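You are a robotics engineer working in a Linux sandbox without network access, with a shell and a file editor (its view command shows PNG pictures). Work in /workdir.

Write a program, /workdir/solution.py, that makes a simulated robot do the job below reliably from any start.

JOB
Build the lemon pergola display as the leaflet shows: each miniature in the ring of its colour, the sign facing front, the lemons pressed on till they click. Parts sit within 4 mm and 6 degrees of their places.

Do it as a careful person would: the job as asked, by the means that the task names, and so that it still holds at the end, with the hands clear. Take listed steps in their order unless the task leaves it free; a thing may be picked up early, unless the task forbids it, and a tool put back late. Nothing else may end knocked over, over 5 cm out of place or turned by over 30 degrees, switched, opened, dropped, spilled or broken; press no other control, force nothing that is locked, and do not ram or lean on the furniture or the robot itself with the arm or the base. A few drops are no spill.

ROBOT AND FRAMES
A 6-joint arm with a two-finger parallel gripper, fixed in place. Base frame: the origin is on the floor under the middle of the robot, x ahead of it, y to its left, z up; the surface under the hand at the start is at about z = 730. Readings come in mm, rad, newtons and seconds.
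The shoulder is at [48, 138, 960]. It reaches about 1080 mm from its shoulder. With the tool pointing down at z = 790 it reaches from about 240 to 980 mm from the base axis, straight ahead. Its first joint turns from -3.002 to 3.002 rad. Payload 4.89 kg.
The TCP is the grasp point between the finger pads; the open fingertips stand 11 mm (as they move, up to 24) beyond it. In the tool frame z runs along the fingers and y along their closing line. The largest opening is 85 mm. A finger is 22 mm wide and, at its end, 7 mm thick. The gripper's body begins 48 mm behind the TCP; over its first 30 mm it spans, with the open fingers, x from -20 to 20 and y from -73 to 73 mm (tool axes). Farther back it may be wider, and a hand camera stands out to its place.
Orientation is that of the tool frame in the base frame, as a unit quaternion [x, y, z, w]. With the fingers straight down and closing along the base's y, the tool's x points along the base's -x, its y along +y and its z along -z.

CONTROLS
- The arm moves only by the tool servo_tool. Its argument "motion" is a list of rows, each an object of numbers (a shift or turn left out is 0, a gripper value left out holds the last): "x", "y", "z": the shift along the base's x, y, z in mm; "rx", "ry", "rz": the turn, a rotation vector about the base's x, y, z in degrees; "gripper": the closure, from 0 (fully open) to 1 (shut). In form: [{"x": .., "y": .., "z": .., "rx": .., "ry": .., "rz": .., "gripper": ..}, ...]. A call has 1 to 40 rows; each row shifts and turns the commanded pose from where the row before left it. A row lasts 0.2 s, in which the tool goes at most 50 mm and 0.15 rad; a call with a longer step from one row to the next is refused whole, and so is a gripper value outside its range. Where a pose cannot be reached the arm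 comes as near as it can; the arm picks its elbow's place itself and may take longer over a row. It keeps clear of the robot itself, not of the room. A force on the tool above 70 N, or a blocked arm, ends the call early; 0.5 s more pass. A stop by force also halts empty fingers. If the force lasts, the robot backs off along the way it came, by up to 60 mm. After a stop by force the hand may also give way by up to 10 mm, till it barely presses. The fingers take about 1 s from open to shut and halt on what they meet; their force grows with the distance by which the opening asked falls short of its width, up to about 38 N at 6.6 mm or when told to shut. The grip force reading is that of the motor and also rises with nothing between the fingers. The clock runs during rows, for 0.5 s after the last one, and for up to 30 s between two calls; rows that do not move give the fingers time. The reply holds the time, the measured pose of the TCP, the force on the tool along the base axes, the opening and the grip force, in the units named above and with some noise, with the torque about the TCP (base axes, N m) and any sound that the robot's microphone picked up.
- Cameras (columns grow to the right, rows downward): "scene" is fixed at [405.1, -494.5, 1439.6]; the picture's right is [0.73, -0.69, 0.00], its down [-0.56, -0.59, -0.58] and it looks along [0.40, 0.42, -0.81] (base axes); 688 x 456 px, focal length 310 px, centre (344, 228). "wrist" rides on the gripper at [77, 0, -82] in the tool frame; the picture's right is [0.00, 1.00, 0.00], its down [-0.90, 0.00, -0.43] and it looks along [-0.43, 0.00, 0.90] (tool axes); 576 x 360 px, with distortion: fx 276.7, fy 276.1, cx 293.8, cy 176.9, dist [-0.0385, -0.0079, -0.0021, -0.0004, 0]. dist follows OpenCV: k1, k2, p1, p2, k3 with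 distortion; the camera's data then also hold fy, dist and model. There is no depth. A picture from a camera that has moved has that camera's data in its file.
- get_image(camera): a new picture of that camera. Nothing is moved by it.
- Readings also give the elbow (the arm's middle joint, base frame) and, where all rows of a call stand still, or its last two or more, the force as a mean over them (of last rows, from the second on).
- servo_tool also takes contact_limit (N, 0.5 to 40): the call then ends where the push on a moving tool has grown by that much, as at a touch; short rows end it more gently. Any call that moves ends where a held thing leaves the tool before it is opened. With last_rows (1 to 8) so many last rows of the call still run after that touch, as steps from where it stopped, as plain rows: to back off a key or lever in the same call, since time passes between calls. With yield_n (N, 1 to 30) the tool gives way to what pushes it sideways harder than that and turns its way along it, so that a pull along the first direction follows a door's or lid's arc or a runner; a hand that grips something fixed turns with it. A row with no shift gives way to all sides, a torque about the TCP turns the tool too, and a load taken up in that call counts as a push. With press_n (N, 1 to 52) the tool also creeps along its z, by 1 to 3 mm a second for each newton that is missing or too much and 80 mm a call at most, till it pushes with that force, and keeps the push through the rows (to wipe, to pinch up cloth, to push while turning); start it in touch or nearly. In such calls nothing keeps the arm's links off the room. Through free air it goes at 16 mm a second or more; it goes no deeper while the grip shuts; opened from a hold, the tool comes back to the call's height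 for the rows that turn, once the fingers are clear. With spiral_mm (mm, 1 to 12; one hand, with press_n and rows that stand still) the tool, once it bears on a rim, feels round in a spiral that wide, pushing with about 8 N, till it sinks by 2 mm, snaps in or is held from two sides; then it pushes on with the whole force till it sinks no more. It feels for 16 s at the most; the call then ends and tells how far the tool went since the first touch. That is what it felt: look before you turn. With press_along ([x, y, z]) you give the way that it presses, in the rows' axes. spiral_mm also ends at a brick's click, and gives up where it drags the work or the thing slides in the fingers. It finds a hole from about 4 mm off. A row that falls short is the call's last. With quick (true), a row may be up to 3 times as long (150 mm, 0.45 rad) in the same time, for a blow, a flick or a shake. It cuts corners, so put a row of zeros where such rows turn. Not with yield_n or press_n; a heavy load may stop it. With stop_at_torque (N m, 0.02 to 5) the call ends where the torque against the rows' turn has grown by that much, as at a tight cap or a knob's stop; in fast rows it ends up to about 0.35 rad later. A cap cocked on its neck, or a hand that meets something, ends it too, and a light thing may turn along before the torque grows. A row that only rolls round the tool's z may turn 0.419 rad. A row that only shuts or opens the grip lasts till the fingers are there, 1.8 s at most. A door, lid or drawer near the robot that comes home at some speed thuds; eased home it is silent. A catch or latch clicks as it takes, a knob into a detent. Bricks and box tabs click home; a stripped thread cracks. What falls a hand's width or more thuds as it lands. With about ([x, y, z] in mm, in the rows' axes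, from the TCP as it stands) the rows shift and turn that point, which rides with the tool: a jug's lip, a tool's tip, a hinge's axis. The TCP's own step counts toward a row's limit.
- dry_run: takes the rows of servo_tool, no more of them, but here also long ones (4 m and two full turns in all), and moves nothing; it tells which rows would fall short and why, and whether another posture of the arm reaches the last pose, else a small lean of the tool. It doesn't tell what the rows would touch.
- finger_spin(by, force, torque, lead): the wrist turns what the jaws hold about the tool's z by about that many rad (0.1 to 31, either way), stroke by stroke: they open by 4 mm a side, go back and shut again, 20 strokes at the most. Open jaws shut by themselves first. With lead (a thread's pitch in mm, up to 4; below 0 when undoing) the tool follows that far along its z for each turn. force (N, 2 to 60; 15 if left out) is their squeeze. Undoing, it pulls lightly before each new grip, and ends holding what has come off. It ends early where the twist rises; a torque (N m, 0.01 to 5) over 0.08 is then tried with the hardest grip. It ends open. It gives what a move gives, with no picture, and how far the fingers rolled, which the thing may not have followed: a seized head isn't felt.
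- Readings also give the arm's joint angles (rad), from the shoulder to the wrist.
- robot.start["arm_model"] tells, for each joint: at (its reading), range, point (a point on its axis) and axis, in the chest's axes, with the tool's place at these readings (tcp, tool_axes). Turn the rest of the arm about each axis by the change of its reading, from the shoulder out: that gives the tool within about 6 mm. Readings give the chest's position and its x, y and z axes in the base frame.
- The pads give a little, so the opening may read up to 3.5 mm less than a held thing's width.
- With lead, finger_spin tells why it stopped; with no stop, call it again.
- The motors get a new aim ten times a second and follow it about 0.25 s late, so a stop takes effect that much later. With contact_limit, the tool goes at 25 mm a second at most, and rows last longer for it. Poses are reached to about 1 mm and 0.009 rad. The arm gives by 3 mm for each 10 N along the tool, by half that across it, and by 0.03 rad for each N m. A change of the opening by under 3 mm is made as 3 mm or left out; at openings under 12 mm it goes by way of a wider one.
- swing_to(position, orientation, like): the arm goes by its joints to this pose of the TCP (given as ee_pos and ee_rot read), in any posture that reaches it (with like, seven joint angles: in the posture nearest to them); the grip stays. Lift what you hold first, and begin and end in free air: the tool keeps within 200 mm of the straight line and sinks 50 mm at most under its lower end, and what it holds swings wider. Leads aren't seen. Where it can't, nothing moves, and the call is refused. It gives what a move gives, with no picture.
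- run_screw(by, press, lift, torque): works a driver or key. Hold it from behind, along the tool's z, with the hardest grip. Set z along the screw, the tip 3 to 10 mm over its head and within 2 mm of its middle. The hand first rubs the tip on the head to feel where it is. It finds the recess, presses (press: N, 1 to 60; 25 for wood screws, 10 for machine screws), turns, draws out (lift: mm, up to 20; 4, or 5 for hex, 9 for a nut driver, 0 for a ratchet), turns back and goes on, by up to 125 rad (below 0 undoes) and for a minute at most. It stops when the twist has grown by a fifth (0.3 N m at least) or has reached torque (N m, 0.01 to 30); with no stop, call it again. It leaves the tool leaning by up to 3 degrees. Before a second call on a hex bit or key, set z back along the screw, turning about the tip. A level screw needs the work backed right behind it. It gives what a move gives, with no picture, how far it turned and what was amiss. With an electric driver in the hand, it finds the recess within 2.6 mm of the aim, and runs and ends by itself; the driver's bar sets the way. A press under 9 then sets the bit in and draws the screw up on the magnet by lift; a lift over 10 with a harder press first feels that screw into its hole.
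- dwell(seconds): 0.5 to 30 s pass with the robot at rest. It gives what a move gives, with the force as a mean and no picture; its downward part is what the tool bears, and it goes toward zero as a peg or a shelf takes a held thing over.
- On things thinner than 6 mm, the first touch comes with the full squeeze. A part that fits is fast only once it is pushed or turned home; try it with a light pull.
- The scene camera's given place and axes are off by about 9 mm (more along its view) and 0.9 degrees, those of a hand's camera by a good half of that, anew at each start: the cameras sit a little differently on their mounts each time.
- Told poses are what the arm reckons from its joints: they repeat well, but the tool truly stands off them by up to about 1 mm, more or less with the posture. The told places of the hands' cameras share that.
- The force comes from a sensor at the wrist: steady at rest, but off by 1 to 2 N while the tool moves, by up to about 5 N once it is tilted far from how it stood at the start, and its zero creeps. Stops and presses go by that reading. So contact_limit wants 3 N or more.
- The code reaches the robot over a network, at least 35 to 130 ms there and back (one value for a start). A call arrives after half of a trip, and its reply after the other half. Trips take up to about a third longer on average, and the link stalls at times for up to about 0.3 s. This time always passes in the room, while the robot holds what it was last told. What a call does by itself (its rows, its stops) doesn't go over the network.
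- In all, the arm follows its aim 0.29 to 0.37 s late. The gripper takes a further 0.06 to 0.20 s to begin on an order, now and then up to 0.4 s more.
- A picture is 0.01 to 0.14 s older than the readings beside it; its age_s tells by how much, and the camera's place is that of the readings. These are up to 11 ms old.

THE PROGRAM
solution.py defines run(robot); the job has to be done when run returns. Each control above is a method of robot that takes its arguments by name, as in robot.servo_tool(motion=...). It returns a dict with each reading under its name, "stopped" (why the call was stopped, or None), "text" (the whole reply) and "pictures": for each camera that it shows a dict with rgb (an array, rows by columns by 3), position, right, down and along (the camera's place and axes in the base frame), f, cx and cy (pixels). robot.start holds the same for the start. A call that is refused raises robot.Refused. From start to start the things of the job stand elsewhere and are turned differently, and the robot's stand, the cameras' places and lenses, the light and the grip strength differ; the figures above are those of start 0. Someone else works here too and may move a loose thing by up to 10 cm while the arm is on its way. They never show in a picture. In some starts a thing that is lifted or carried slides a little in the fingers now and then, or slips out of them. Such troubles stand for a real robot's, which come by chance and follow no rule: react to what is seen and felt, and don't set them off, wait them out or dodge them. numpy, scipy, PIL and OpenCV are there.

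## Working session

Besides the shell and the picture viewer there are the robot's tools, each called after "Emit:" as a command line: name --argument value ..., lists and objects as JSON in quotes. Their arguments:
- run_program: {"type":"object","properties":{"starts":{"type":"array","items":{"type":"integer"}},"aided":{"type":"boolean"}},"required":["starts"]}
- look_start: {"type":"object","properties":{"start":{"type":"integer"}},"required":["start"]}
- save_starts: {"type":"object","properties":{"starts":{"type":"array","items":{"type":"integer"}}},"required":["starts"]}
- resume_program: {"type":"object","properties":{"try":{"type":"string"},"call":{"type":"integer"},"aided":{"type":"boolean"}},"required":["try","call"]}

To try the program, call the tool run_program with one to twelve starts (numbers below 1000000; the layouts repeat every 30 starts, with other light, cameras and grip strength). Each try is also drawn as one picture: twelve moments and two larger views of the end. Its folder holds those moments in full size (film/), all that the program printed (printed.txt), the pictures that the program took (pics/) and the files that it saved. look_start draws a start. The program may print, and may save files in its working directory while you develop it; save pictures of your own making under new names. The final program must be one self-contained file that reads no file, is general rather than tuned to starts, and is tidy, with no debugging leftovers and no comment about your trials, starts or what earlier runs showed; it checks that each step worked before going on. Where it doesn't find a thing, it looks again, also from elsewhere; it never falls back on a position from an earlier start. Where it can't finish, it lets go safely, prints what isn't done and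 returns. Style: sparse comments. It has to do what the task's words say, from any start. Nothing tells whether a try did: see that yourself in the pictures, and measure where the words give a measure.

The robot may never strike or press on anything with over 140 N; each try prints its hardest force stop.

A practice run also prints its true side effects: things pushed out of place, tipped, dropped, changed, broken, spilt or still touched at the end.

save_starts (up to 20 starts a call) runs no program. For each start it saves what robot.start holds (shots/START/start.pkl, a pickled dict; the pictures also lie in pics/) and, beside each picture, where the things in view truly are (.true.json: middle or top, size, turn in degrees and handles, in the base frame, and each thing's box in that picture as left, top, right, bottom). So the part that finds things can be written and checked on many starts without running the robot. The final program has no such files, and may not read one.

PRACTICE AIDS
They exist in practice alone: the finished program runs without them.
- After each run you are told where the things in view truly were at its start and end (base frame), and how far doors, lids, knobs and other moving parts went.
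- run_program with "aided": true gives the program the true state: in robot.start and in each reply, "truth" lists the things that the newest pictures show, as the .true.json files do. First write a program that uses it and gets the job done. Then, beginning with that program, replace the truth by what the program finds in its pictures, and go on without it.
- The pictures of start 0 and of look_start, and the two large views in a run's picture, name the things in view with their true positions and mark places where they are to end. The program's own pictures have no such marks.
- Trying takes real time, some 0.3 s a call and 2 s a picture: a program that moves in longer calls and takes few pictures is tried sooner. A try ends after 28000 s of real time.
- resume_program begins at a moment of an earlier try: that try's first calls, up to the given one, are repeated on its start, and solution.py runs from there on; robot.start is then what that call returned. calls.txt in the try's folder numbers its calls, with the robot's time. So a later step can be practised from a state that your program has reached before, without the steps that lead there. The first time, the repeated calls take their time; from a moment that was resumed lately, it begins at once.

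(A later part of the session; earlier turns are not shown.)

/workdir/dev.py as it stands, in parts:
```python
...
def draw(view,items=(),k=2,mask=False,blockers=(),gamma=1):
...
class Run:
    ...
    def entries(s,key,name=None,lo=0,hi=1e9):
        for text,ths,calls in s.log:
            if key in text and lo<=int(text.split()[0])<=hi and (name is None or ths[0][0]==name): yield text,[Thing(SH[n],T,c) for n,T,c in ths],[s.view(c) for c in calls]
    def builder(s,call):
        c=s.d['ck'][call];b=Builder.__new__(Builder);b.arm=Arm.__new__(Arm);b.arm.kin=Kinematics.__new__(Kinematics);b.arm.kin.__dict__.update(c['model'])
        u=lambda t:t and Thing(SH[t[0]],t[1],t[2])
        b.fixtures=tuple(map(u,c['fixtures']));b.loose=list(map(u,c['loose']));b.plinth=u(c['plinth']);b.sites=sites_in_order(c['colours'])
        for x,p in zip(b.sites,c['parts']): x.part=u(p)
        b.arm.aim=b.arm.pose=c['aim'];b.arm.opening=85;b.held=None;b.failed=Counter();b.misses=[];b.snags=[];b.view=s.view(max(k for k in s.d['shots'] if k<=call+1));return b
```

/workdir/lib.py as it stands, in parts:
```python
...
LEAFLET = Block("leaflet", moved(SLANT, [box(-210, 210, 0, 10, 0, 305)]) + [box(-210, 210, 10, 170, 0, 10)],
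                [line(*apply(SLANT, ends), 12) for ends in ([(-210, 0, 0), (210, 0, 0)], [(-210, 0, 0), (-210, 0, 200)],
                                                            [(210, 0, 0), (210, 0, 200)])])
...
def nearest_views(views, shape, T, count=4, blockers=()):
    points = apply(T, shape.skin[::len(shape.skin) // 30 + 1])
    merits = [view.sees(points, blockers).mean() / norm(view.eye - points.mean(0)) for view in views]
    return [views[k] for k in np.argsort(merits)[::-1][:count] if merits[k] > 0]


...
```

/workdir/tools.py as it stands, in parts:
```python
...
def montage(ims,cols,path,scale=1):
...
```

```bash
cd /workdir && cat src/h_build.py
```

```text
# ---------------------------------------------------------------- handling

BACK, LIFT = 65.0, 40.0
# Where to feel for a part's place, along the finger pads and across them.
JOGS = [(0, 0), (0, 0), (2.3, 0), (-2.3, 0), (0, 1.2), (0, -1.2), (4.6, 0), (-4.6, 0)]


def between_pads(shape, T):
    """A part's pose in the tool frame, once the closing pads have centred it and turned it flat against them."""
    if shape is LEMON:
        R = np.eye(4)
    elif isinstance(shape, Turned):
        R = swing(T[:3, 2], T[:3, 2] * [1, 0, 1])
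    else:
        face = T[:3, 1 + np.abs(T[1, 1:3]).argmax()]
        R = swing(face, Y * np.sign(face[1]))
    T = shift(z=15) @ R @ shift(z=-15) @ T
    return shift(y=-apply(T, shape.middle)[1]) @ T


def starts_for(thing, askew):
    """The poses, with their costs, that a part may be taken for: closing fingers turn a bar that they meet askew."""
    if isinstance(thing.shape, Turned):
        return [(0, T) for T in variants(thing.shape, thing.pose)]
    if thing.shape is SIGN and quarter_of(thing):
        return [(0, thing.pose), (2, settled(thing).pose)]
    return [(abs(a) / 5, rolled(thing.shape, thing.pose, a)) for a in range(-askew, askew + 1, 7)]


class Handler(Bench):
    """Takes parts up and puts them down."""

    def inspect(self, thing):
        """Looks at a loose part from two sides and updates it and its neighbours; gives the views."""
        views = [self.look_at(thing)]
        views.append(self.look_at(thing, views))
        z, blockers = self.fixtures[0].pose[2, 3], self.standing(thing)
        place = shift(*thing.middle[:2], z) @ turn(Z, heading(thing.pose[:, 2 if thing.shape is LEMON else 0]))
        under = boxes_of([*self.fixtures[2:], self.plinth])
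        rivals = [Thing(thing.shape, T) for T in ways_to_rest(thing.shape, place, under)]
        seen, merit = identify([thing] + rivals, views, blockers, 7.0, True)
        note('inspect', thing, seen.middle, seen.middle - thing.middle, 'tilt', angle(seen.pose[:3, 2], Z), 'merit', merit, things=[seen], views=views)  # DEV
        if merit < merit_needed(seen, self.fixtures):
            self.misses.append(copy.copy(thing))
            raise Trouble(f"the {thing} is not where it was")
        thing.pose = seen.pose
        for other in self.neighbours(thing, 50):
            blockers = self.standing(other)
            seen = refit(other, views, blockers, 3.0, 0.5)
            if merit_of(seen, views, blockers) > max(other.shape.likely, merit_of(other, views, blockers) + 0.05):
                other.pose = seen.pose
        return views

    def neighbours(self, thing, reach):
        gaps = [(gap(t.boxes, apply(thing.pose, thing.shape.skin), reach), t) for t in self.loose if t is not thing]
        return [t for room, t in sorted(gaps, key=lambda g: g[0]) if room < reach]

    def lying_on(self, thing):
        """The loose parts that a thing would take along when it is lifted."""
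        above = np.vstack([apply(shift(z=z) @ thing.pose, thing.shape.skin) for z in (8, 16, 24)])
        return [t for t in self.neighbours(thing, 20) if gap(t.boxes, above) < -2 and t.middle[2] > thing.middle[2]]

    def best_pose(self, choices, opening, boxes, rise, bound):
        """Of choices (cost, tool pose), the cheapest at which the hand can come, grip and leave."""
        options, now = [], self.arm.kin.solve(self.arm.aim)
        for cost, T in choices:
            cost += (angle(T[:3, 2], -Z) / 30) ** 2 + sum(max(0, 4 - norm(T[:3, 3] - p) / 15) for p in self.snags)
            q = self.arm.kin.solve(T) if cost < bound else None
            if q is not None:
                wrist = 0.1 * abs(q[5]) + (0 if now is None else 0.05 * abs(q[5] - now[5]))
                options.append((cost + wrist + 3 * (abs(q[5]) > 2.85 or q[4] < 0.4), T))
        best = (bound, None)
        for cost, T in sorted(options, key=lambda o: o[0]):
            if cost >= best[0]:
                break
            ways = (shift(z=rise) @ T, T @ shift(z=-BACK), shift(z=6) @ T, T @ shift(z=-25), shift(z=rise / 2) @ T)
            reached = all(self.arm.kin.solve(P) is not None for P in ways[:2])
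            room = np.inf if reached and self.clearance(T, opening, boxes) > 0.7 else 0
            for P in ways:
                if room > 1:
                    room = min(room, self.clearance(P, opening, boxes))
            if room > 1 and cost + max(0, 16 / room - 2) < best[0]:
                best = cost + max(0, 16 / room - 2), T
        return best

    def effort(self, thing, boxes, bound=30.0, holds=None, askew=35):
        """The cost of the easiest way to take a part from among the boxes."""
        starts = starts_for(thing, askew)
        for hold in holds_for(thing.shape, quarter_of(thing)) if holds is None else holds:
            if hold.cost < bound:
                tools = [(cost + hold.cost, T @ hold.tool) for cost, T in starts]
                bound = self.best_pose(tools, hold.opening, boxes, LIFT, bound)[0]
        return bound

    def plan(self, thing, goals, rise, askew=14, bound=30.0, later=()):
        """The best way to take a part to one of the goals: (cost, hold, pose to pick, pose to place), or None.

        The hand has to keep clear of the boxes in later, too, at the goal.
        """
        boxes, starts, best = self.obstacles(thing), starts_for(thing, askew), None
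        for hold in holds_for(thing.shape, quarter_of(thing)):
            if hold.cost >= bound:
                break
            first, pick = self.best_pose([(cost + 1.5 * self.failed[hold], T @ hold.tool) for cost, T in starts],
                                         hold.opening, boxes, LIFT, bound - hold.cost)
            if pick is not None:
                second, place = self.best_pose([(0, T @ hold.tool) for T in goals], hold.opening, boxes + list(later),
                                               rise, bound - hold.cost - first)
                if place is not None:
                    bound = hold.cost + first + second
                    best = bound, hold, pick, place
        return best

    def pick(self, thing, hold, T, views):
        """Grips a part with the tool at T and lifts it."""
        arm, self.hold = self.arm, hold
        arm.grip(hold.opening)
        self.travel(T @ shift(z=-BACK))
        arm.resync()
        view, blockers = self.look(), self.standing(thing)
        seen = refit(thing, views + [view], blockers, doubt=0.3)
        merit = merit_of(seen, [view], blockers)
        note('hover', seen.middle - thing.middle, 'merit', merit, things=[seen], views=[view])  # DEV
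        if merit < 0.6 * thing.shape.likely and support(seen.shape, seen.pose, [view], blockers)[0] < 0.5:
            raise Trouble(f"the {thing} is not where it was")
        T, thing.pose = shift(*seen.middle - thing.middle) @ T, seen.pose
        near = T @ shift(z=8 - BACK)
        arm.send(arm.path(arm.aim, near, 8) + arm.path(near, T, 5), contact_limit=6)
        if apply(inv(T), arm.pose[:3, 3])[2] < -3.5:
            self.snags.append(T[:3, 3])
            arm.go(T @ shift(z=-BACK), 10)
            raise Trouble(f"the fingers met something on their way to the {thing}")
        arm.grip(0)
        note('shut', arm.opening, arm.reply["force"], (arm.pose - T)[:3, 3])  # DEV
        if not 0.6 * hold.width < arm.opening < hold.width + 7.5:
            arm.grip(max(hold.opening, arm.opening + 8))
            arm.go(T @ shift(z=-BACK), 10)
            raise Trouble(f"the fingers did not close on the {thing}")
        self.loose.remove(thing)
        seat = between_pads(thing.shape, inv(arm.pose) @ thing.pose)
        self.held = Thing(thing.shape, nearest_variant(thing.shape, seat, inv(hold.tool)), thing.colour)
        self.origin = self.in_hand().pose
        if not arm.go(shift(z=LIFT) @ arm.aim, 5, contact_limit=30):
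            raise Trouble(f"the {thing} did not come away")

    def in_hand(self):
        """The held part, in the base frame."""
        return Thing(self.held.shape, self.arm.pose @ self.held.pose, self.held.colour)

    def holding(self):
        return self.held is not None and self.arm.opening > 0.55 * self.hold.width

    def sight(self, T):
        """Finds how the part sits in the fingers, from pictures at T and beside it; gives them."""
        boxes, views = self.obstacles(), []
        asides = [shift(x, y, 8) @ T for x, y in product((-9, 9), repeat=2)]
        for pose in (max(asides, key=lambda P: self.clearance(P, self.arm.opening, boxes, self.load())), T):
            self.travel(pose)
            if not self.holding():
                raise Trouble(f"the {self.held} has slipped out")
            views.append(self.look())
        view = copy.copy(views[1])
        view.twin = views[0]
        part, pads = self.in_hand(), self.arm.pose @ shift(z=15)
        pads = placed(swing(pads[:3, 2], np.cross(pads[:3, 1], np.cross(pads[:3, 1], Z))) @ pads, pads[:3, 3])
        # One picture tells little about depth, so it must speak clearly for a slide. Of a thin part it shows too little.
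        along = Z if isinstance(part.shape, Turned) else X
        fits, slides = [], [(0, 0, 0.15, 0.02, 0.001), (0.05, 0, 0.1, 3, 0.06), (0.17, 0, 3, 3, 0.06)]
        slides += [(0.3, slid, 3, 3, 0.06) for slid in (-45, -30, -15, 15, 30, 45) if part.shape is not LEMON]
        for doubt, slid, level, down, swivel in slides[:1] if self.hold.width < 6 else slides:
            T, merit = fit(part.shape, part.pose @ shift(*slid * along), [view], (level, 0.25, down, 0.004, swivel, 0.004),
                           10 * (down > 1), self.standing(), pads)
            fits.append((merit - doubt, T))
            if doubt < 0.2 or merit - doubt >= max(f[0] for f in fits): note('in hand', doubt, (inv(pads) @ T @ inv(part.pose) @ pads)[:3, 3], np.degrees(rotvec(inv(pads) @ T @ inv(part.pose) @ pads)), 'merit', merit, things=[Thing(part.shape, T), part], views=views)  # DEV
        self.held.pose = inv(self.arm.pose) @ max(fits, key=lambda f: f[0])[1]
        return views

    def release(self):
        """Opens the fingers and draws them back; gives the part as it was let go."""
        self.arm.ease()
        part = self.in_hand()
        self.arm.grip(max(self.hold.opening, self.arm.opening + 7))
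        self.held = None
        self.arm.go(self.arm.aim @ shift(z=-BACK), 10)
        return part

    def set_down(self, goal):
        """Puts the held part down at a pose, as a loose part."""
        self.sight(shift(z=LIFT) @ goal @ inv(self.held.pose))
        T = goal @ inv(self.held.pose)
        self.travel(shift(z=25) @ T)
        self.arm.creep(shift(z=25) @ T, self.held.pose[:3, 3])
        self.arm.push(4, 27.5)
        note('set down', self.arm.pose[2, 3] - T[2, 3])  # DEV
        feelers = np.vstack([self.load(), hand_skin(round(self.arm.opening))[0][0]])
        if apply(self.arm.pose, feelers)[:, 2].min() > apply(T, self.load())[:, 2].min() + 6:
            self.arm.go(shift(z=LIFT) @ T, 10)
            raise Trouble(f"the {self.held} met something on its way down")
        self.loose.append(settled(self.release()))

    def free_places(self, thing, R):
        """Poses with the turn R, at any heading, on bare stretches of the table and the trays; handiest first."""
        shape, places = thing.shape, []
        points = apply(R, skin([(np.eye(4), shape.size / 2)], 20))
        topples = isinstance(shape, Turned) or on_end(Thing(shape, R))
        for ground in (self.fixtures[0], *self.fixtures[2:]):
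            B, half = ground.boxes[0]
            others = [b for b in self.obstacles(thing) if b[0][2, 3] + b[1][2] > B[2, 3] + half[2] + 2]
            far = [min(half[0], 380 - half[0]), half[1]]
            edge = max(45, 0.6 * np.ptp(points[:, 2])) if topples and ground.shape is TABLE else 12
            for x, y, yaw in product(*[np.arange(-h, f, 35) for h, f in zip(half, far)], range(0, 180, 30)):
                T = shift(x, y, half[2] - points[:, 2].min()) @ turn(Z, yaw)
                flat = apply(T, points)[:, :2]
                reach = norm((B @ T)[:2, 3] - self.arm.kin.base[:2])
                if 420 < reach < 880 and (flat > edge - half[:2]).all() and (flat < np.subtract(far, edge)).all():
                    room = gap(others, apply(B @ T, points), 60)
                    if room > 12 and norm((B @ T)[:2, 3] - thing.middle[:2]) > 40:
                        apart = min(norm((B @ T - self.plinth.pose)[:2, 3]), 350)
                        inland = min((B @ T - self.fixtures[0].pose)[0, 3], 160) if topples else 0
                        places.append((abs(reach - 640) / 10 - room - apart / 5 - inland / 4, B @ T))
        return [T @ turn(Z, yaw) @ R @ shift(*-shape.middle)
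                for _, T in sorted(places, key=lambda p: p[0]) for yaw in (0, 180)]

    def brink_places(self, sign):
        """Poses upright across the table's front edge, where a level hand can hold the sign's end by its edges."""
        poses = [self.fixtures[0].pose @ shift(y=y) @ turn(Z, yaw) @ shift(x=28) @ turn(Z, side)
                 for y, yaw, side in product(range(-350, 401, 50), (0, -20, 20), (0, 180))]
        return [T for T in poses if gap(self.standing(sign), apply(T, SIGN.skin)) > 8]


# ---------------------------------------------------------------- building

class Builder(Handler):
    """Puts the parts in their places, in the order of the leaflet."""

    trouble = "a part would not stay in its place"

    def track(self, views):
        """Follows the plinth, and the parts on it, in views that show it."""
        blockers = self.standing(self.plinth) + (self.in_hand().boxes if self.held else [])
        T, merit = fit(PLINTH, self.plinth.pose, views, (3, 3, 1, 0, 0, 0.02), 5, blockers)
        count = support(PLINTH, T, views, blockers)[1]
        note('  track', (T - self.plinth.pose)[:3, 3], heading(T[:, 0]) - heading(self.plinth.pose[:, 0]), (merit, count), things=[Thing(PLINTH, T)], views=views)  # DEV
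        if count > 60:
            if merit < 0.45:
                raise Trouble("the plinth is not where it was")
            self.shift_display(T)

    def target(self, site):
        """The tool pose that puts the held part in its place."""
        goal = nearest_variant(site.shape, site.pose(self.plinth.pose), self.in_hand().pose)
        return goal @ inv(self.held.pose)

    def level_sign(self, T):
        """Rests the sign on the plinth in front of its slot, which turns it straight in the fingers again."""
        arm, foot = self.arm, self.held.pose[:3, 3]
        T = shift(*-9 * self.plinth.pose[:3, 1] + SIGN_SINK * Z) @ T
        arm.go(shift(z=16) @ T, 6)
        arm.push(12, 24)
        high = (apply(arm.pose, foot) - apply(T, foot))[2]
        note('levelled', high)  # DEV
        self.held.pose = inv(arm.pose) @ shift(z=-high) @ arm.pose @ self.held.pose
        arm.go(shift(z=22) @ arm.aim, 6)

    def lead_in(self, T):
        """Wiggles one corner of the sign into the slot and up to its end, so that the other corner clears the rim."""
< truncated lines 267-309 >
...rm.reply["force"], arm.reply["wrist_torque"])  # DEV
        if not seated() and entered() and (isinstance(shape, Turned) or (attempt >= 2 and shape is not RAFTER)):
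            arm.push(26 if shape in (BOTTLE, POST) else 18, high() + 15)
            note('pushed hard', 'high', high(), (apply(arm.pose, foot) - apply(T, foot))[:2], arm.reply["force"], arm.reply["wrist_torque"])  # DEV
        if shape is LEMON and not seated() and high() < 6:
            # It may be let go for a harder press only if it really is on the pin.
            part = refit(self.in_hand(), [self.look()], self.standing(), 6.0, 0.5)
            return norm(part.pose[:3, 3] - apply(T, foot) - 2 * Z) < 4.5
        return seated() if shape is LEMON else -7 < high() < (5 if shape is BOTTLE else 3.2)

    def put(self, site, place):
        """Carries the held part over its place and works it in."""
        top = max(apply(t.pose, t.shape.skin)[:, 2].max() for t in self.built())
        above = self.raised(place, place[2, 3] + top + 20 - apply(place, self.load())[:, 2].min())
        for attempt in range(len(JOGS)):
            self.track(self.sight(above)[1:])
            if self.insert(site, attempt):
                return
            self.arm.go(shift(z=site.sink + 14) @ self.arm.aim, 4)
        raise Trouble(f"the {self.held} does not go in")

    def press_home(self, site):
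        """Presses on top of a part with the shut fingers, a lemon until it clicks."""
        arm, part = self.arm, site.part
        tall = part.shape.skin[:, 2].max()
        top = apply(part.pose, (0, 0, tall))
        tools = [(0, shift(*top) @ downward(yaw, pitch) @ shift(z=-fingertip(0)))
                 for yaw in range(0, 360, 15) for pitch in (0, 10)]
        T = self.best_pose(tools, 0, self.obstacles(part), 20, 30)[1]
        if T is None:
            return
        self.travel(T @ shift(z=-BACK))
        arm.grip(0)
        arm.creep(shift(z=8) @ T, fingertip(0) * Z)
        arm.push(4, 30)
        seated, clicks = apply(site.pose(self.plinth.pose), (0, 0, tall))[2], arm.clicks
        note('touch', apply(arm.pose, fingertip(0) * Z)[2] - seated, arm.reply["force"])  # DEV
        for force in (20, 35, 50) if part.shape is LEMON else (20, 35):
            arm.send([arm.aim] * 6, press_n=force, press_along=[0, 0, -1])
            high = apply(arm.pose, fingertip(0) * Z)[2] - seated
            note('press', force, 'high', high, arm.reply["force"], arm.clicks - clicks)  # DEV
            if arm.clicks > clicks or (part.shape is not LEMON and high < 1):
                break
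        arm.resync()
        arm.go(shift(z=BACK) @ arm.aim, 10)
        arm.resync()
        site.clicked = part.shape is LEMON and arm.clicks > clicks

    def bears(self, site):
        return any(site in other.on for other in self.sites if other.part)

    def judge(self, site, views, slack):
        """What the views tell of a placed part: it is "good", "high", "astray" or "gone"; None where they are unclear."""
        part, shape = site.part, site.shape
        nominal, blockers = self.plinth.pose @ site.plan, self.standing(part)
        guesses = [(0, part.pose), (0.03, site.pose(self.plinth.pose))]
        if not self.bears(site):
            guesses.append((0.06, shift(z=site.sink / 2) @ guesses[1][1]))
        fits = [(doubt, refit(Thing(shape, T, part.colour), views, blockers, 3.0)) for doubt, T in guesses]
        seen = max(fits, key=lambda f: merit_of(f[1], views, blockers) - f[0])[1]
        merit = merit_of(seen, views, blockers)
        T = nearest_variant(shape, seen.pose, nominal)
        off = seen.middle - apply(nominal, shape.middle)
        askew = np.degrees(norm(rotvec(T @ inv(nearest_variant(shape, nominal, T)))))
        note('measure', part, inv(self.plinth.pose)[:3, :3] @ off, askew, 'merit', merit, things=[seen], views=views)  # DEV
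        if merit < shape.likely:
            shown = np.mean([view.sees(apply(part.pose, shape.core), blockers) for view in views])
            faint = support(shape, seen.pose, views, blockers)[0] < 0.45
            return "gone" if merit < 0.2 and faint and shown > 0.4 else None
        part.pose = T
        in_line = norm(off[:2]) < (5 if site.on else 3) and askew < 4.8
        if site.clicked or (in_line and abs(off[2]) < slack):
            return "good"
        return "high" if shape is LEMON or (in_line and askew < 3 and off[2] > 0 and shape is not RAFTER) else "astray"

    def confirm(self, site, slack=2.0):
        """Checks that the part sits in its place, and presses it home where it stands high."""
        views, verdict = [self.look()], None
        for presses in range(3):
            views.append(self.look_at(site.part, views))
            self.track(views[-2:])
            verdict = self.judge(site, views[-2:], slack if presses == 0 else 3.2)
            if site.shape is LEMON and not site.clicked and verdict != "gone":
                verdict = "high"
            if verdict == "high" and presses < 2:
                self.press_home(site)
                views = [self.look()]
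            elif verdict:
                break
        site.doubtful = verdict != "good"
        if verdict and site.doubtful and not self.bears(site) and (site.shape is not LEMON or verdict == "gone"):
            self.loose.append(site.part)
            site.part, site.clicked = None, False
        if verdict == "gone":
            raise Trouble(f"the {site} has fallen")

    def review(self):
        """Looks at the whole display from three sides, and near by at each part that does not seem right."""
        views = []
        for _ in range(3):
            views.append(self.look_at(Thing(DISPLAY, self.plinth.pose), views, 270))
        self.track(views)
        for site in self.sites:
            if site.doubtful or (not self.bears(site) and self.judge(site, views, 3.2) not in ("good", None)):
                self.confirm(site, 3.2)

    def direct(self, thing, site):
        """The plan that takes a part straight to its place, or None."""
        if thing.kind == site.kind and not quarter_of(thing) and not self.lying_on(thing):
            return self.plan(thing, variants(site.shape, site.pose(self.plinth.pose)), site.sink + 15, bound=16)
        return None

    def choose(self, site):
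        """The loose part to take next: one that lies in the site's way, or else the handiest one for it."""
        def cost(thing):
            return -1 if on_end(thing) else (self.direct(thing, site) or [99])[0]

        room = np.vstack([apply(shift(z=z) @ site.pose(self.plinth.pose), site.shape.skin) for z in (0, 15, 30)])
        things = ([t for t in self.loose if gap(t.boxes, room) < 1]
                  or [t for t in self.loose if t.kind == site.kind])
        if not things:
            raise Trouble(f"no {Thing(site.shape, None, site.colour)} is to be seen")
        return min(things, key=cost)

    def stopovers(self, thing, site):
        """Sets of poses in which to leave a part, first those from which it can go straight to the site."""
        shape, quarter = thing.shape, quarter_of(thing)
        turns = [turn(Y, tilt) for tilt in {BOTTLE: (0, 90), LEMON: (0, 103), POST: (90,)}.get(shape, ())]
        turns = turns or [turn(X, 90 * quarter)]
        if shape is SIGN and quarter:
            # Should it turn out to stand on its head, it is laid down again, to be taken at its other end.
            turns = [turn(X, 90), turn(X, -90)]
            if abs(thing.pose[2, 2]) < 0.1:
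                yield self.brink_places(thing)
        elif thing.kind == site.kind:
            boxes, goals = self.obstacles(thing), variants(shape, site.pose(self.plinth.pose))
            holds = [hold for hold in holds_for(shape) if self.best_pose(
                [(hold.cost, T @ hold.tool) for T in goals], hold.opening, boxes, site.sink + 15, 8)[0] < 8]
            # A bar that lies on the wrong face is stood on its end, where it can be taken from another side.
            for R in [turn(Y, 90)] if quarter else turns:
                handy = (T for T in self.free_places(thing, R)[:360]
                         if all(self.effort(Thing(shape, shift(x) @ T), boxes, 9, holds, 0) < 9 for x in (20, 0)))
                yield chain.from_iterable(variants(shape, T) for T in handy) if quarter else handy
        for R in turns:
            yield self.free_places(thing, R)

    def to_come(self, thing):
        """The boxes of the parts that are yet to be placed, up to the last one of a thing's kind."""
        last = max(k for k, site in enumerate(self.sites) if site.shape is thing.shape)
        return boxes_of(Thing(site.shape, self.plinth.pose @ site.plan) for site in self.sites[:last + 1] if not site.part)

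    def staging(self, thing, site):
        """The plan that takes a part to a stopover, or None."""
        if self.effort(thing, self.obstacles(thing)) >= 30:
            return None
        plans = []
        for goals in self.stopovers(thing, site):
            plans += filter(None, [self.plan(thing, list(islice(goals, 96)), LIFT, 35, later=self.to_come(thing))])
            if plans and (plans[-1][0] < 16 or thing.shape is not LEMON):
                break
        return min(plans, key=lambda plan: plan[0], default=None)

    def precarious(self):
        """The lemons on the brink of a tray, from where a jolt could send them off the table; the worst first."""
        def brink(thing):
            inside = [tray.shape.boxes[0][1] - np.abs(apply(inv(tray.pose), thing.middle)) for tray in self.fixtures[2:]]
            return abs(max(room[:2].min() for room in inside) - 2)

        front = self.fixtures[0].pose[0, 3] + 200
        return sorted((t for t in self.loose if t.shape is LEMON and prone(t) and brink(t) < 10 and t.middle[0] < front),
                      key=brink)

    def urgent(self, site):
        """A loose part to move first: it may roll away, or would be hard to take once more of the display stands."""
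        for thing in [] if site.shape is LEMON else self.precarious():
            if self.staging(thing, site):
                return thing
        boxes = self.obstacles(*self.loose)
        for thing in self.loose:
            later = self.effort(thing, boxes + self.to_come(thing))
            if later > 15 or (later > 8 and self.effort(thing, boxes) < later - 5):
                note('hemmed in', thing, thing.middle, later)  # DEV
                if not self.lying_on(thing) and self.staging(thing, site):
                    return thing
        return None

    def rearrange(self, thing, site, views):
        """Moves a part that can't go straight to its place, or else one that is in its way."""
        for other in self.lying_on(thing) or [thing] + self.neighbours(thing, 40)[:3]:
            if other is not thing or self.view is not views[-1]:
                views = self.inspect(other)
            plan = self.staging(other, site)
            if plan:
                _, hold, pick, place = plan
                note('stage', other, plan[0], 'tilts', angle(pick[:3, 2], -Z), angle(place[:3, 2], -Z), 'open', hold.opening, hold.tool[:3, 3], 'to', place[:3, 3])  # DEV
                self.pick(other, hold, pick, views)
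                return self.set_down(place @ inv(hold.tool))
        raise Trouble(f"the {thing} can't be taken")

    def gauge(self, site):
        """Measures anew what a site rests on, since that has some play."""
        spot = Thing(site.shape, site.pose(self.plinth.pose))
        views = [self.look_at(spot)]
        views.append(self.look_at(spot, views))
        self.track(views)
        for below in site.on:
            self.judge(below, views, 3.2)

    def advance(self, site):
        """Fills a site, or prepares for that."""
        thing = self.urgent(site)
        if thing:
            return self.rearrange(thing, site, self.inspect(thing))
        if site.shape is LEMON:
            self.gauge(site)
        thing = self.choose(site)
        views = self.inspect(thing)
        plan = self.direct(thing, site)
        if plan is None:
            return self.rearrange(thing, site, views)
        _, hold, pick, place = plan
        note('plan', plan[0], 'tilts', angle(pick[:3, 2], -Z), angle(place[:3, 2], -Z), 'open', hold.opening, hold.tool[:3, 3])  # DEV
        self.pick(thing, hold, pick, views)
        clicks = self.arm.clicks
        self.put(site, place)
        site.part, site.clicked = self.release(), site.shape is LEMON and self.arm.clicks > clicks
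        self.confirm(site)

    def let_go(self):
        """Puts a part that is still in the fingers back where it came from, or else on a bare spot."""
        if self.holding():
            level = placed(settled(Thing(self.held.shape, self.origin)).pose, 0)
            for goal in [self.origin] + self.free_places(self.in_hand(), level)[:12]:
                with suppress(Trouble):
                    return self.set_down(goal)
            if self.holding():
                self.arm.push(4, 400)
                self.loose.append(self.release())
        self.held = None

    def build(self):
        """Works until all sites are filled and looked over, or one step has failed too often."""
        tries, lost = Counter(), False
        while True:
            site = next((site for site in self.sites if not site.part), None)
            tries[site] += 1
            if tries[site] > (12 if site else 3):
                return
            try:
                if lost:
                    self.let_go()
                    self.survey()
                    lost = False
                checkpoint(self)  # DEV
                self.hold = None
                if site:
                    self.advance(site)
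                else:
                    self.review()
                    if not self.wanted():
                        return
            except Trouble as trouble:
                note('TROUBLE', trouble); self.troubles += 1  # DEV
                if self.troubles > MAX_TROUBLES: return  # DEV
                self.trouble, lost = trouble, True
                self.failed[self.hold] += 1

    def stand_back(self):
        with suppress(Trouble):
            self.let_go()
            self.travel(placed(downward(), apply(self.fixtures[0].pose, (20, 60, 330))), 85)


def run(robot):
    builder = Builder(robot)
    builder.troubles = 0  # DEV
    try:
        builder.settle_in()
    except Trouble as trouble:
        print(f"Nothing is built: {trouble}.")
        return
    builder.build()
    builder.stand_back()
    for site in builder.sites:
        if site.part and site.doubtful:
            print(f"Not sure: the {site} may not sit right.")
    missing = Counter(str(Thing(shape, None, colour)) for shape, colour in builder.wanted())
    if missing:
        print(f"Not placed: {', '.join(f'{count} x {name}' for name, count in missing.items())}; {builder.trouble}.")
    else:
        print("All parts are placed.")


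MAX_TROUBLES = 7  # DEV
```

```bash
cd /workdir && cat t45.py t59.py tools.py; cat src/b_shapes.py | sed -n 85,175p
```

```text
from dev import *
import sys
r=Run(sys.argv[1]);tiles=[]
for c in sys.argv[2:]:
    v=r.view(int(c));im=v.rgb.copy();cv2.putText(im,c,(5,20),0,.7,(255,0,255),2);tiles.append(im);print(c,v.tool[:3,3],v.tool[:3,2],v.tool[:3,0],v.opening)
if len(tiles)%2: tiles.append(tiles[0]*0)
cv2.imwrite('tmp/a.png',np.vstack([np.hstack(tiles[i:i+2]) for i in range(0,len(tiles),2)])[...,::-1])
from dev import *
import glob
r=Run('045');e=r.builder(426).fixtures
for ck in (426,471):
    b=r.builder(ck);vs=list(r.entries('surveyed',None,ck,ck))[0][2][:12]
    F=find_fixtures(vs,b.plinth.pose[:3,3],730,e);print([(f.pose[:3,3].round(),round(heading(f.pose[:,0])),round(support(f.shape,f.pose,nearest_views(vs,f.shape,f.pose))[0],2)) for f in F+(b.fixtures[1],)])
for d in sorted(glob.glob('runs/02[2578]*')+glob.glob('runs/032*')):
    try: c=pickle.load(open(d+'/dump.pkl','rb'))['ck']
    except: continue
    if not c: continue
    L={tuple((np.round((v['fixtures'][1][1]-v['fixtures'][0][1])[:2,3]/10)*10).astype(int).tolist()) for v in c.values()}
    print(d[5:],L,end='; ')
import pickle,cv2,numpy as np,json,glob
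def load(s): return pickle.load(open(f'/workdir/shots/{s}/start.pkl','rb'))
def montage(ims,cols,path,scale=1):
    h=max(i.shape[0] for i in ims);w=max(i.shape[1] for i in ims)
    rows=(len(ims)+cols-1)//cols
    M=np.zeros((rows*h,cols*w,3),np.uint8)
    for k,i in enumerate(ims):
        M[(k//cols)*h:(k//cols)*h+i.shape[0],(k%cols)*w:(k%cols)*w+i.shape[1]]=i
    if scale!=1: M=cv2.resize(M,None,fx=scale,fy=scale,interpolation=cv2.INTER_CUBIC if scale>1 else cv2.INTER_AREA)
    cv2.imwrite(path,M[:,:,::-1])
            edges += [line((a, s, top), (a, s, floor)), line((a, s, floor), (b, s, floor)),
                      line((b, s, floor), (b, s, top))]
    return Block(name, boxes, edges)


TABLE_Z, PLINTH_HEIGHT, TRAY_HEIGHT = 730.0, 28.0, 8.0
RINGS = [(x, 5.0) for x in (-86, -43, 0, 43, 86)]
HOLES = [(x, y) for y in (-55.0, 55.0) for x in (-110.0, 110.0)]
NOTCHES = (-72.0, -24.0, 24.0, 72.0)
SLOT_Y = -60.0

# The plinth's frame lies in the middle of its top; its front is towards -y.
PLINTH = Block("plinth", [box(-130, 130, -80, 80, -PLINTH_HEIGHT, 0)],
               loop([(-130.1, -80.1, 0), (130.1, -80.1, 0), (130.1, 80.1, 0), (-130.1, 80.1, 0)], 9)
               + loop([(-65.7, -63, 0), (65.7, -63, 0), (65.7, -57, 0), (-65.7, -57, 0)], 7)
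               + [circle(x, y, 0, 20.6, 24) for x, y in RINGS] + [circle(x, y, 0, 7.15, 16) for x, y in HOLES])
DISPLAY = Block("display", [box(-135, 135, -85, 85, 0, 195)], lid(-135, 135, -85, 85, 195, 30))
BEAM = notched_bar("beam", 269.6, 15.6, 15.6, NOTCHES, 11.0, 6.0, 1,
                   [circle(x, 0, z, 4.1, 10) for x in (-110, 110) for z in (-7.8, 7.8)])
RAFTER = notched_bar("rafter", 169.6, 9.85, 15.6, (-55, 55), 17.0, 6.0, -1)
# The sign stands on its frame's origin; its face is towards -y.
SIGN = Block("sign", [box(-65, 65, -2.6, 2.6, 0, 42)],
             [line((-65, y, z), (65, y, z), 5) for y in (-2.6, 2.6) for z in (0, 42)]
             + [line((x, y, 0), (x, y, 42), 3) for x in (-65, 65) for y in (-2.6, 2.6)]
             + [line((x, -2, z), (x, 2, z), 0.6) for x in (-65, 65) for z in (0, 42)])
BOTTLE = Turned("miniature",
                [(0, 14.9), (15.9, 14.9), (16, 15.2), (49, 15.2), (49.1, 14.9), (60, 14.5), (68, 13), (76, 9.7),
                 (81, 7.6), (88.4, 7.5), (88.5, 8.85), (102, 8.85)],
                [(18, 48), (90, 101)], 2.5,
                [(0.5, 14.7, 28), (16, 15.2, 28), (22.5, 15.2, 28), (42.5, 15.2, 28), (49, 15.2, 28), (88.5, 8.85, 20), (102, 8.85, 24)],
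                [box(-14, 14, -14, 14, 0, 74), box(-8.8, 8.8, -8.8, 8.8, 74, 102)])
POST = Turned("post", [(0, 6.75), (156.8, 6.75), (156.9, 3.7), (184, 3.7), (186, 2.2)],
              [(3, 154), (159, 183)], 4.0,
              [(0, 6.75, 20), (156.8, 6.75, 24), (186, 2.2, 8)],
              [box(-6.7, 6.7, -6.7, 6.7, 0, 156), box(-3.7, 3.7, -3.7, 3.7, 156, 186)])
# A lemon's frame lies in the mouth of its socket.
LEMON = Turned("lemon",
               curve([(0, 7.7), (3, 10), (8, 12.5), (14, 14.3), (20, 14.9), (26, 14), (32, 11.2), (37, 7.3), (40, 3.5),
                      (41, 2.7), (43.3, 2.2), (44.2, 0.8)]),
               [(1, 43)], 2.0, [(0, 7.7, 24), (3, 10, 28), (0, 4, 12)],
               [box(-13.5, 13.5, -13.5, 13.5, 5, 33), box(-7, 7, -7, 7, 0, 42)])

BOTTLE.describe(None, circle(0, 0, 93, 6, 8)[0], 0.33, (0.004, 0.004, 0))
POST.describe("brown", line((0, 0, 30), (0, 0, 150))[0], 0.45, (0.06, 0.06, 0), [shift(z=-29.2) @ turn(Y, 180)],
              [(0.15, "pine", line((0, 0, 161), (0, 0, 184), 3)[0])])
LEMON.describe("yellow", np.vstack([circle(0, 0, z, r, 8)[0] for z, r in ((12, 10), (20, 12), (28, 10), (35, 5))]),
               0.34, (0.08, 0.08, 0), [turn(Y, 180)],
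               [(0.2, "green", *LEMON.band([2.2])), (-0.9, "green", *LEMON.band([34, 37, 39]))])
SIGN_BACK = "clay", np.vstack([line((-55, 2.6, z), (55, 2.6, z))[0] for z in (14, 28)]), Y
PRINTED_LEMONS = "yellow", np.array([(x, -2.6, z) for x in (-48, 54) for z in (21, 23.5, 26)]), -Y
PRINTED_LEAVES = "green", np.array([(x + dx, -2.6, z) for x in (-48, 54) for dx, z in ((-8, 32), (-9.5, 23), (4, 30))]), -Y
SIGN.describe("clay", line((-50, 0, 42), (50, 0, 42))[0], 0.3, (0.03, 0.02, 0.02), [turn(Z, 180)],
              [(0.1, *SIGN_BACK), (0.1, "pale", line((-50, -2.6, 28), (50, -2.6, 28))[0], -Y), (0.2, *PRINTED_LEAVES)])
BEAM.describe("brown", line(-130 * X, 130 * X)[0], 0.35, (0.15, 0.05, 0.04), [turn(X, a) for a in (90, 180, 270)])
RAFTER.describe("oak", line(-80 * X, 80 * X)[0], 0.42, (0.1, 0.07, 0.05), [turn(X, 180)])


def tray(name, width, depth, fittings):
    """A board on the table, with fittings given as (x0, x1, y0, y1, top)."""
    solids = [(-width / 2, width / 2, -depth / 2, depth / 2, TRAY_HEIGHT)] + fittings
    return Block(name, [box(*s[:4], 0, s[4]) for s in solids], [edge for s in solids for edge in lid(*s, 14)])


PEGS = [(x, -91.0) for x in (-102, -34, 34, 102)]
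HOLDER = shift(105.5, -55.5, TRAY_HEIGHT) @ turn(Z, -90)
RACK_TRAY = tray("tray with the rack", 280, 280, [(-124, 124, 84, 116, 28)]
                 + [(x - 3, x + 3, y - 3, y + 3, 17) for x, y in PEGS])
RAIL_TRAY = tray("tray with the rails", 290, 310,
                 [(-135, 55, y - 4, y + 4, 16) for y in (-25.5, -86)] + [(x - 4, x + 4, 72, 150, 16) for x in (-48, 48)]
                 + [(93, 102, -129, 17, 18), (109, 118, -129, 17, 18)])
# The table's frame lies in the middle of its front edge. Walls stand to its right and behind it,
# a door stands out from the right wall, and another table adjoins it on the left.
TABLE = Block("table", [box(0, 780, -600, 600, -60, 0)], lid(0, 780, -600, 600, 0, 30))
ROOM = [box(-1200, 900, -800, -595, -800, 1400), box(740, 900, -800, 1400, -800, 1400),
        box(-1200, -98, -800, -480, -800, 1400), box(0, 780, 600, 1400, -60, 60)]
# The robot's stand and foot, counted from its shoulder.
STAND = [box(-400, 130, -200, 200, -960, -162), box(-80, 80, -80, 80, -162, 0)]
SLANT = shift(z=5) @ turn(X, -30)
LEAFLET = Block("leaflet", moved(SLANT, [box(-210, 210, 0, 10, 0, 305)]) + [box(-210, 210, 10, 170, 0, 10)],
                [line(*apply(SLANT, ends), 12) for ends in ([(-210, 0, 0), (210, 0, 0)], [(-210, 0, 0), (-210, 0, 200)],
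                                                            [(210, 0, 0), (210, 0, 200)])])


# ---------------------------------------------------------------- the hand

CAMERA_AT = np.array([77.0, 0.0, -82.0])


def fingertip(opening):
    """How far the fingertips stand beyond the TCP."""
    return np.sqrt(56.8 ** 2 - (opening / 2 - 5.4) ** 2) - 32.0
```

Emit:
look_start --start 11

```text
t: 0.0
ee_pos: [467.2, -104.4, 1029.3]
ee_rot: [-0.001, 1.0, 0.0, 0.0]
force: [0.0, 0.0, 0.0]
wrist_torque: [0.0, 0.0, 0.0]
gripper_width: 85.1
grip_force: 0.1
joint angles: [-0.576, -0.187, 0.0, 2.032, 1.845, 1.571, -0.576]
elbow: [-3.0, 49.0, 1378.0]
chest position: [-0.1, 0.1, 959.9]
chest axes: [[1.0, 0.0004, 0.0], [-0.0004, 1.0, 0.0], [0.0, 0.0, 1.0]]
pictures: runs/046_start11/pics/000_scene.png, runs/046_start11/pics/000_wrist.png
```

```bash
cd /workdir && cat > t61.py <<'E'
from dev import *
r=Run('045');b=r.builder(426);vs=list(r.entries('surveyed',None,426,426))[0][2]
L=b.fixtures[1]
ims=[draw(v,[(LEAFLET,L.pose)],1) for v in nearest_views(vs[:12],LEAFLET,L.pose,3)]
ims.append(cv2.resize(cv2.imread('runs/046_start11/pics/000_scene.png')[...,::-1],(576,360)))
montage(ims,2,'tmp/a.png')
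E
python3 t61.py
```

```text
(no output)
```

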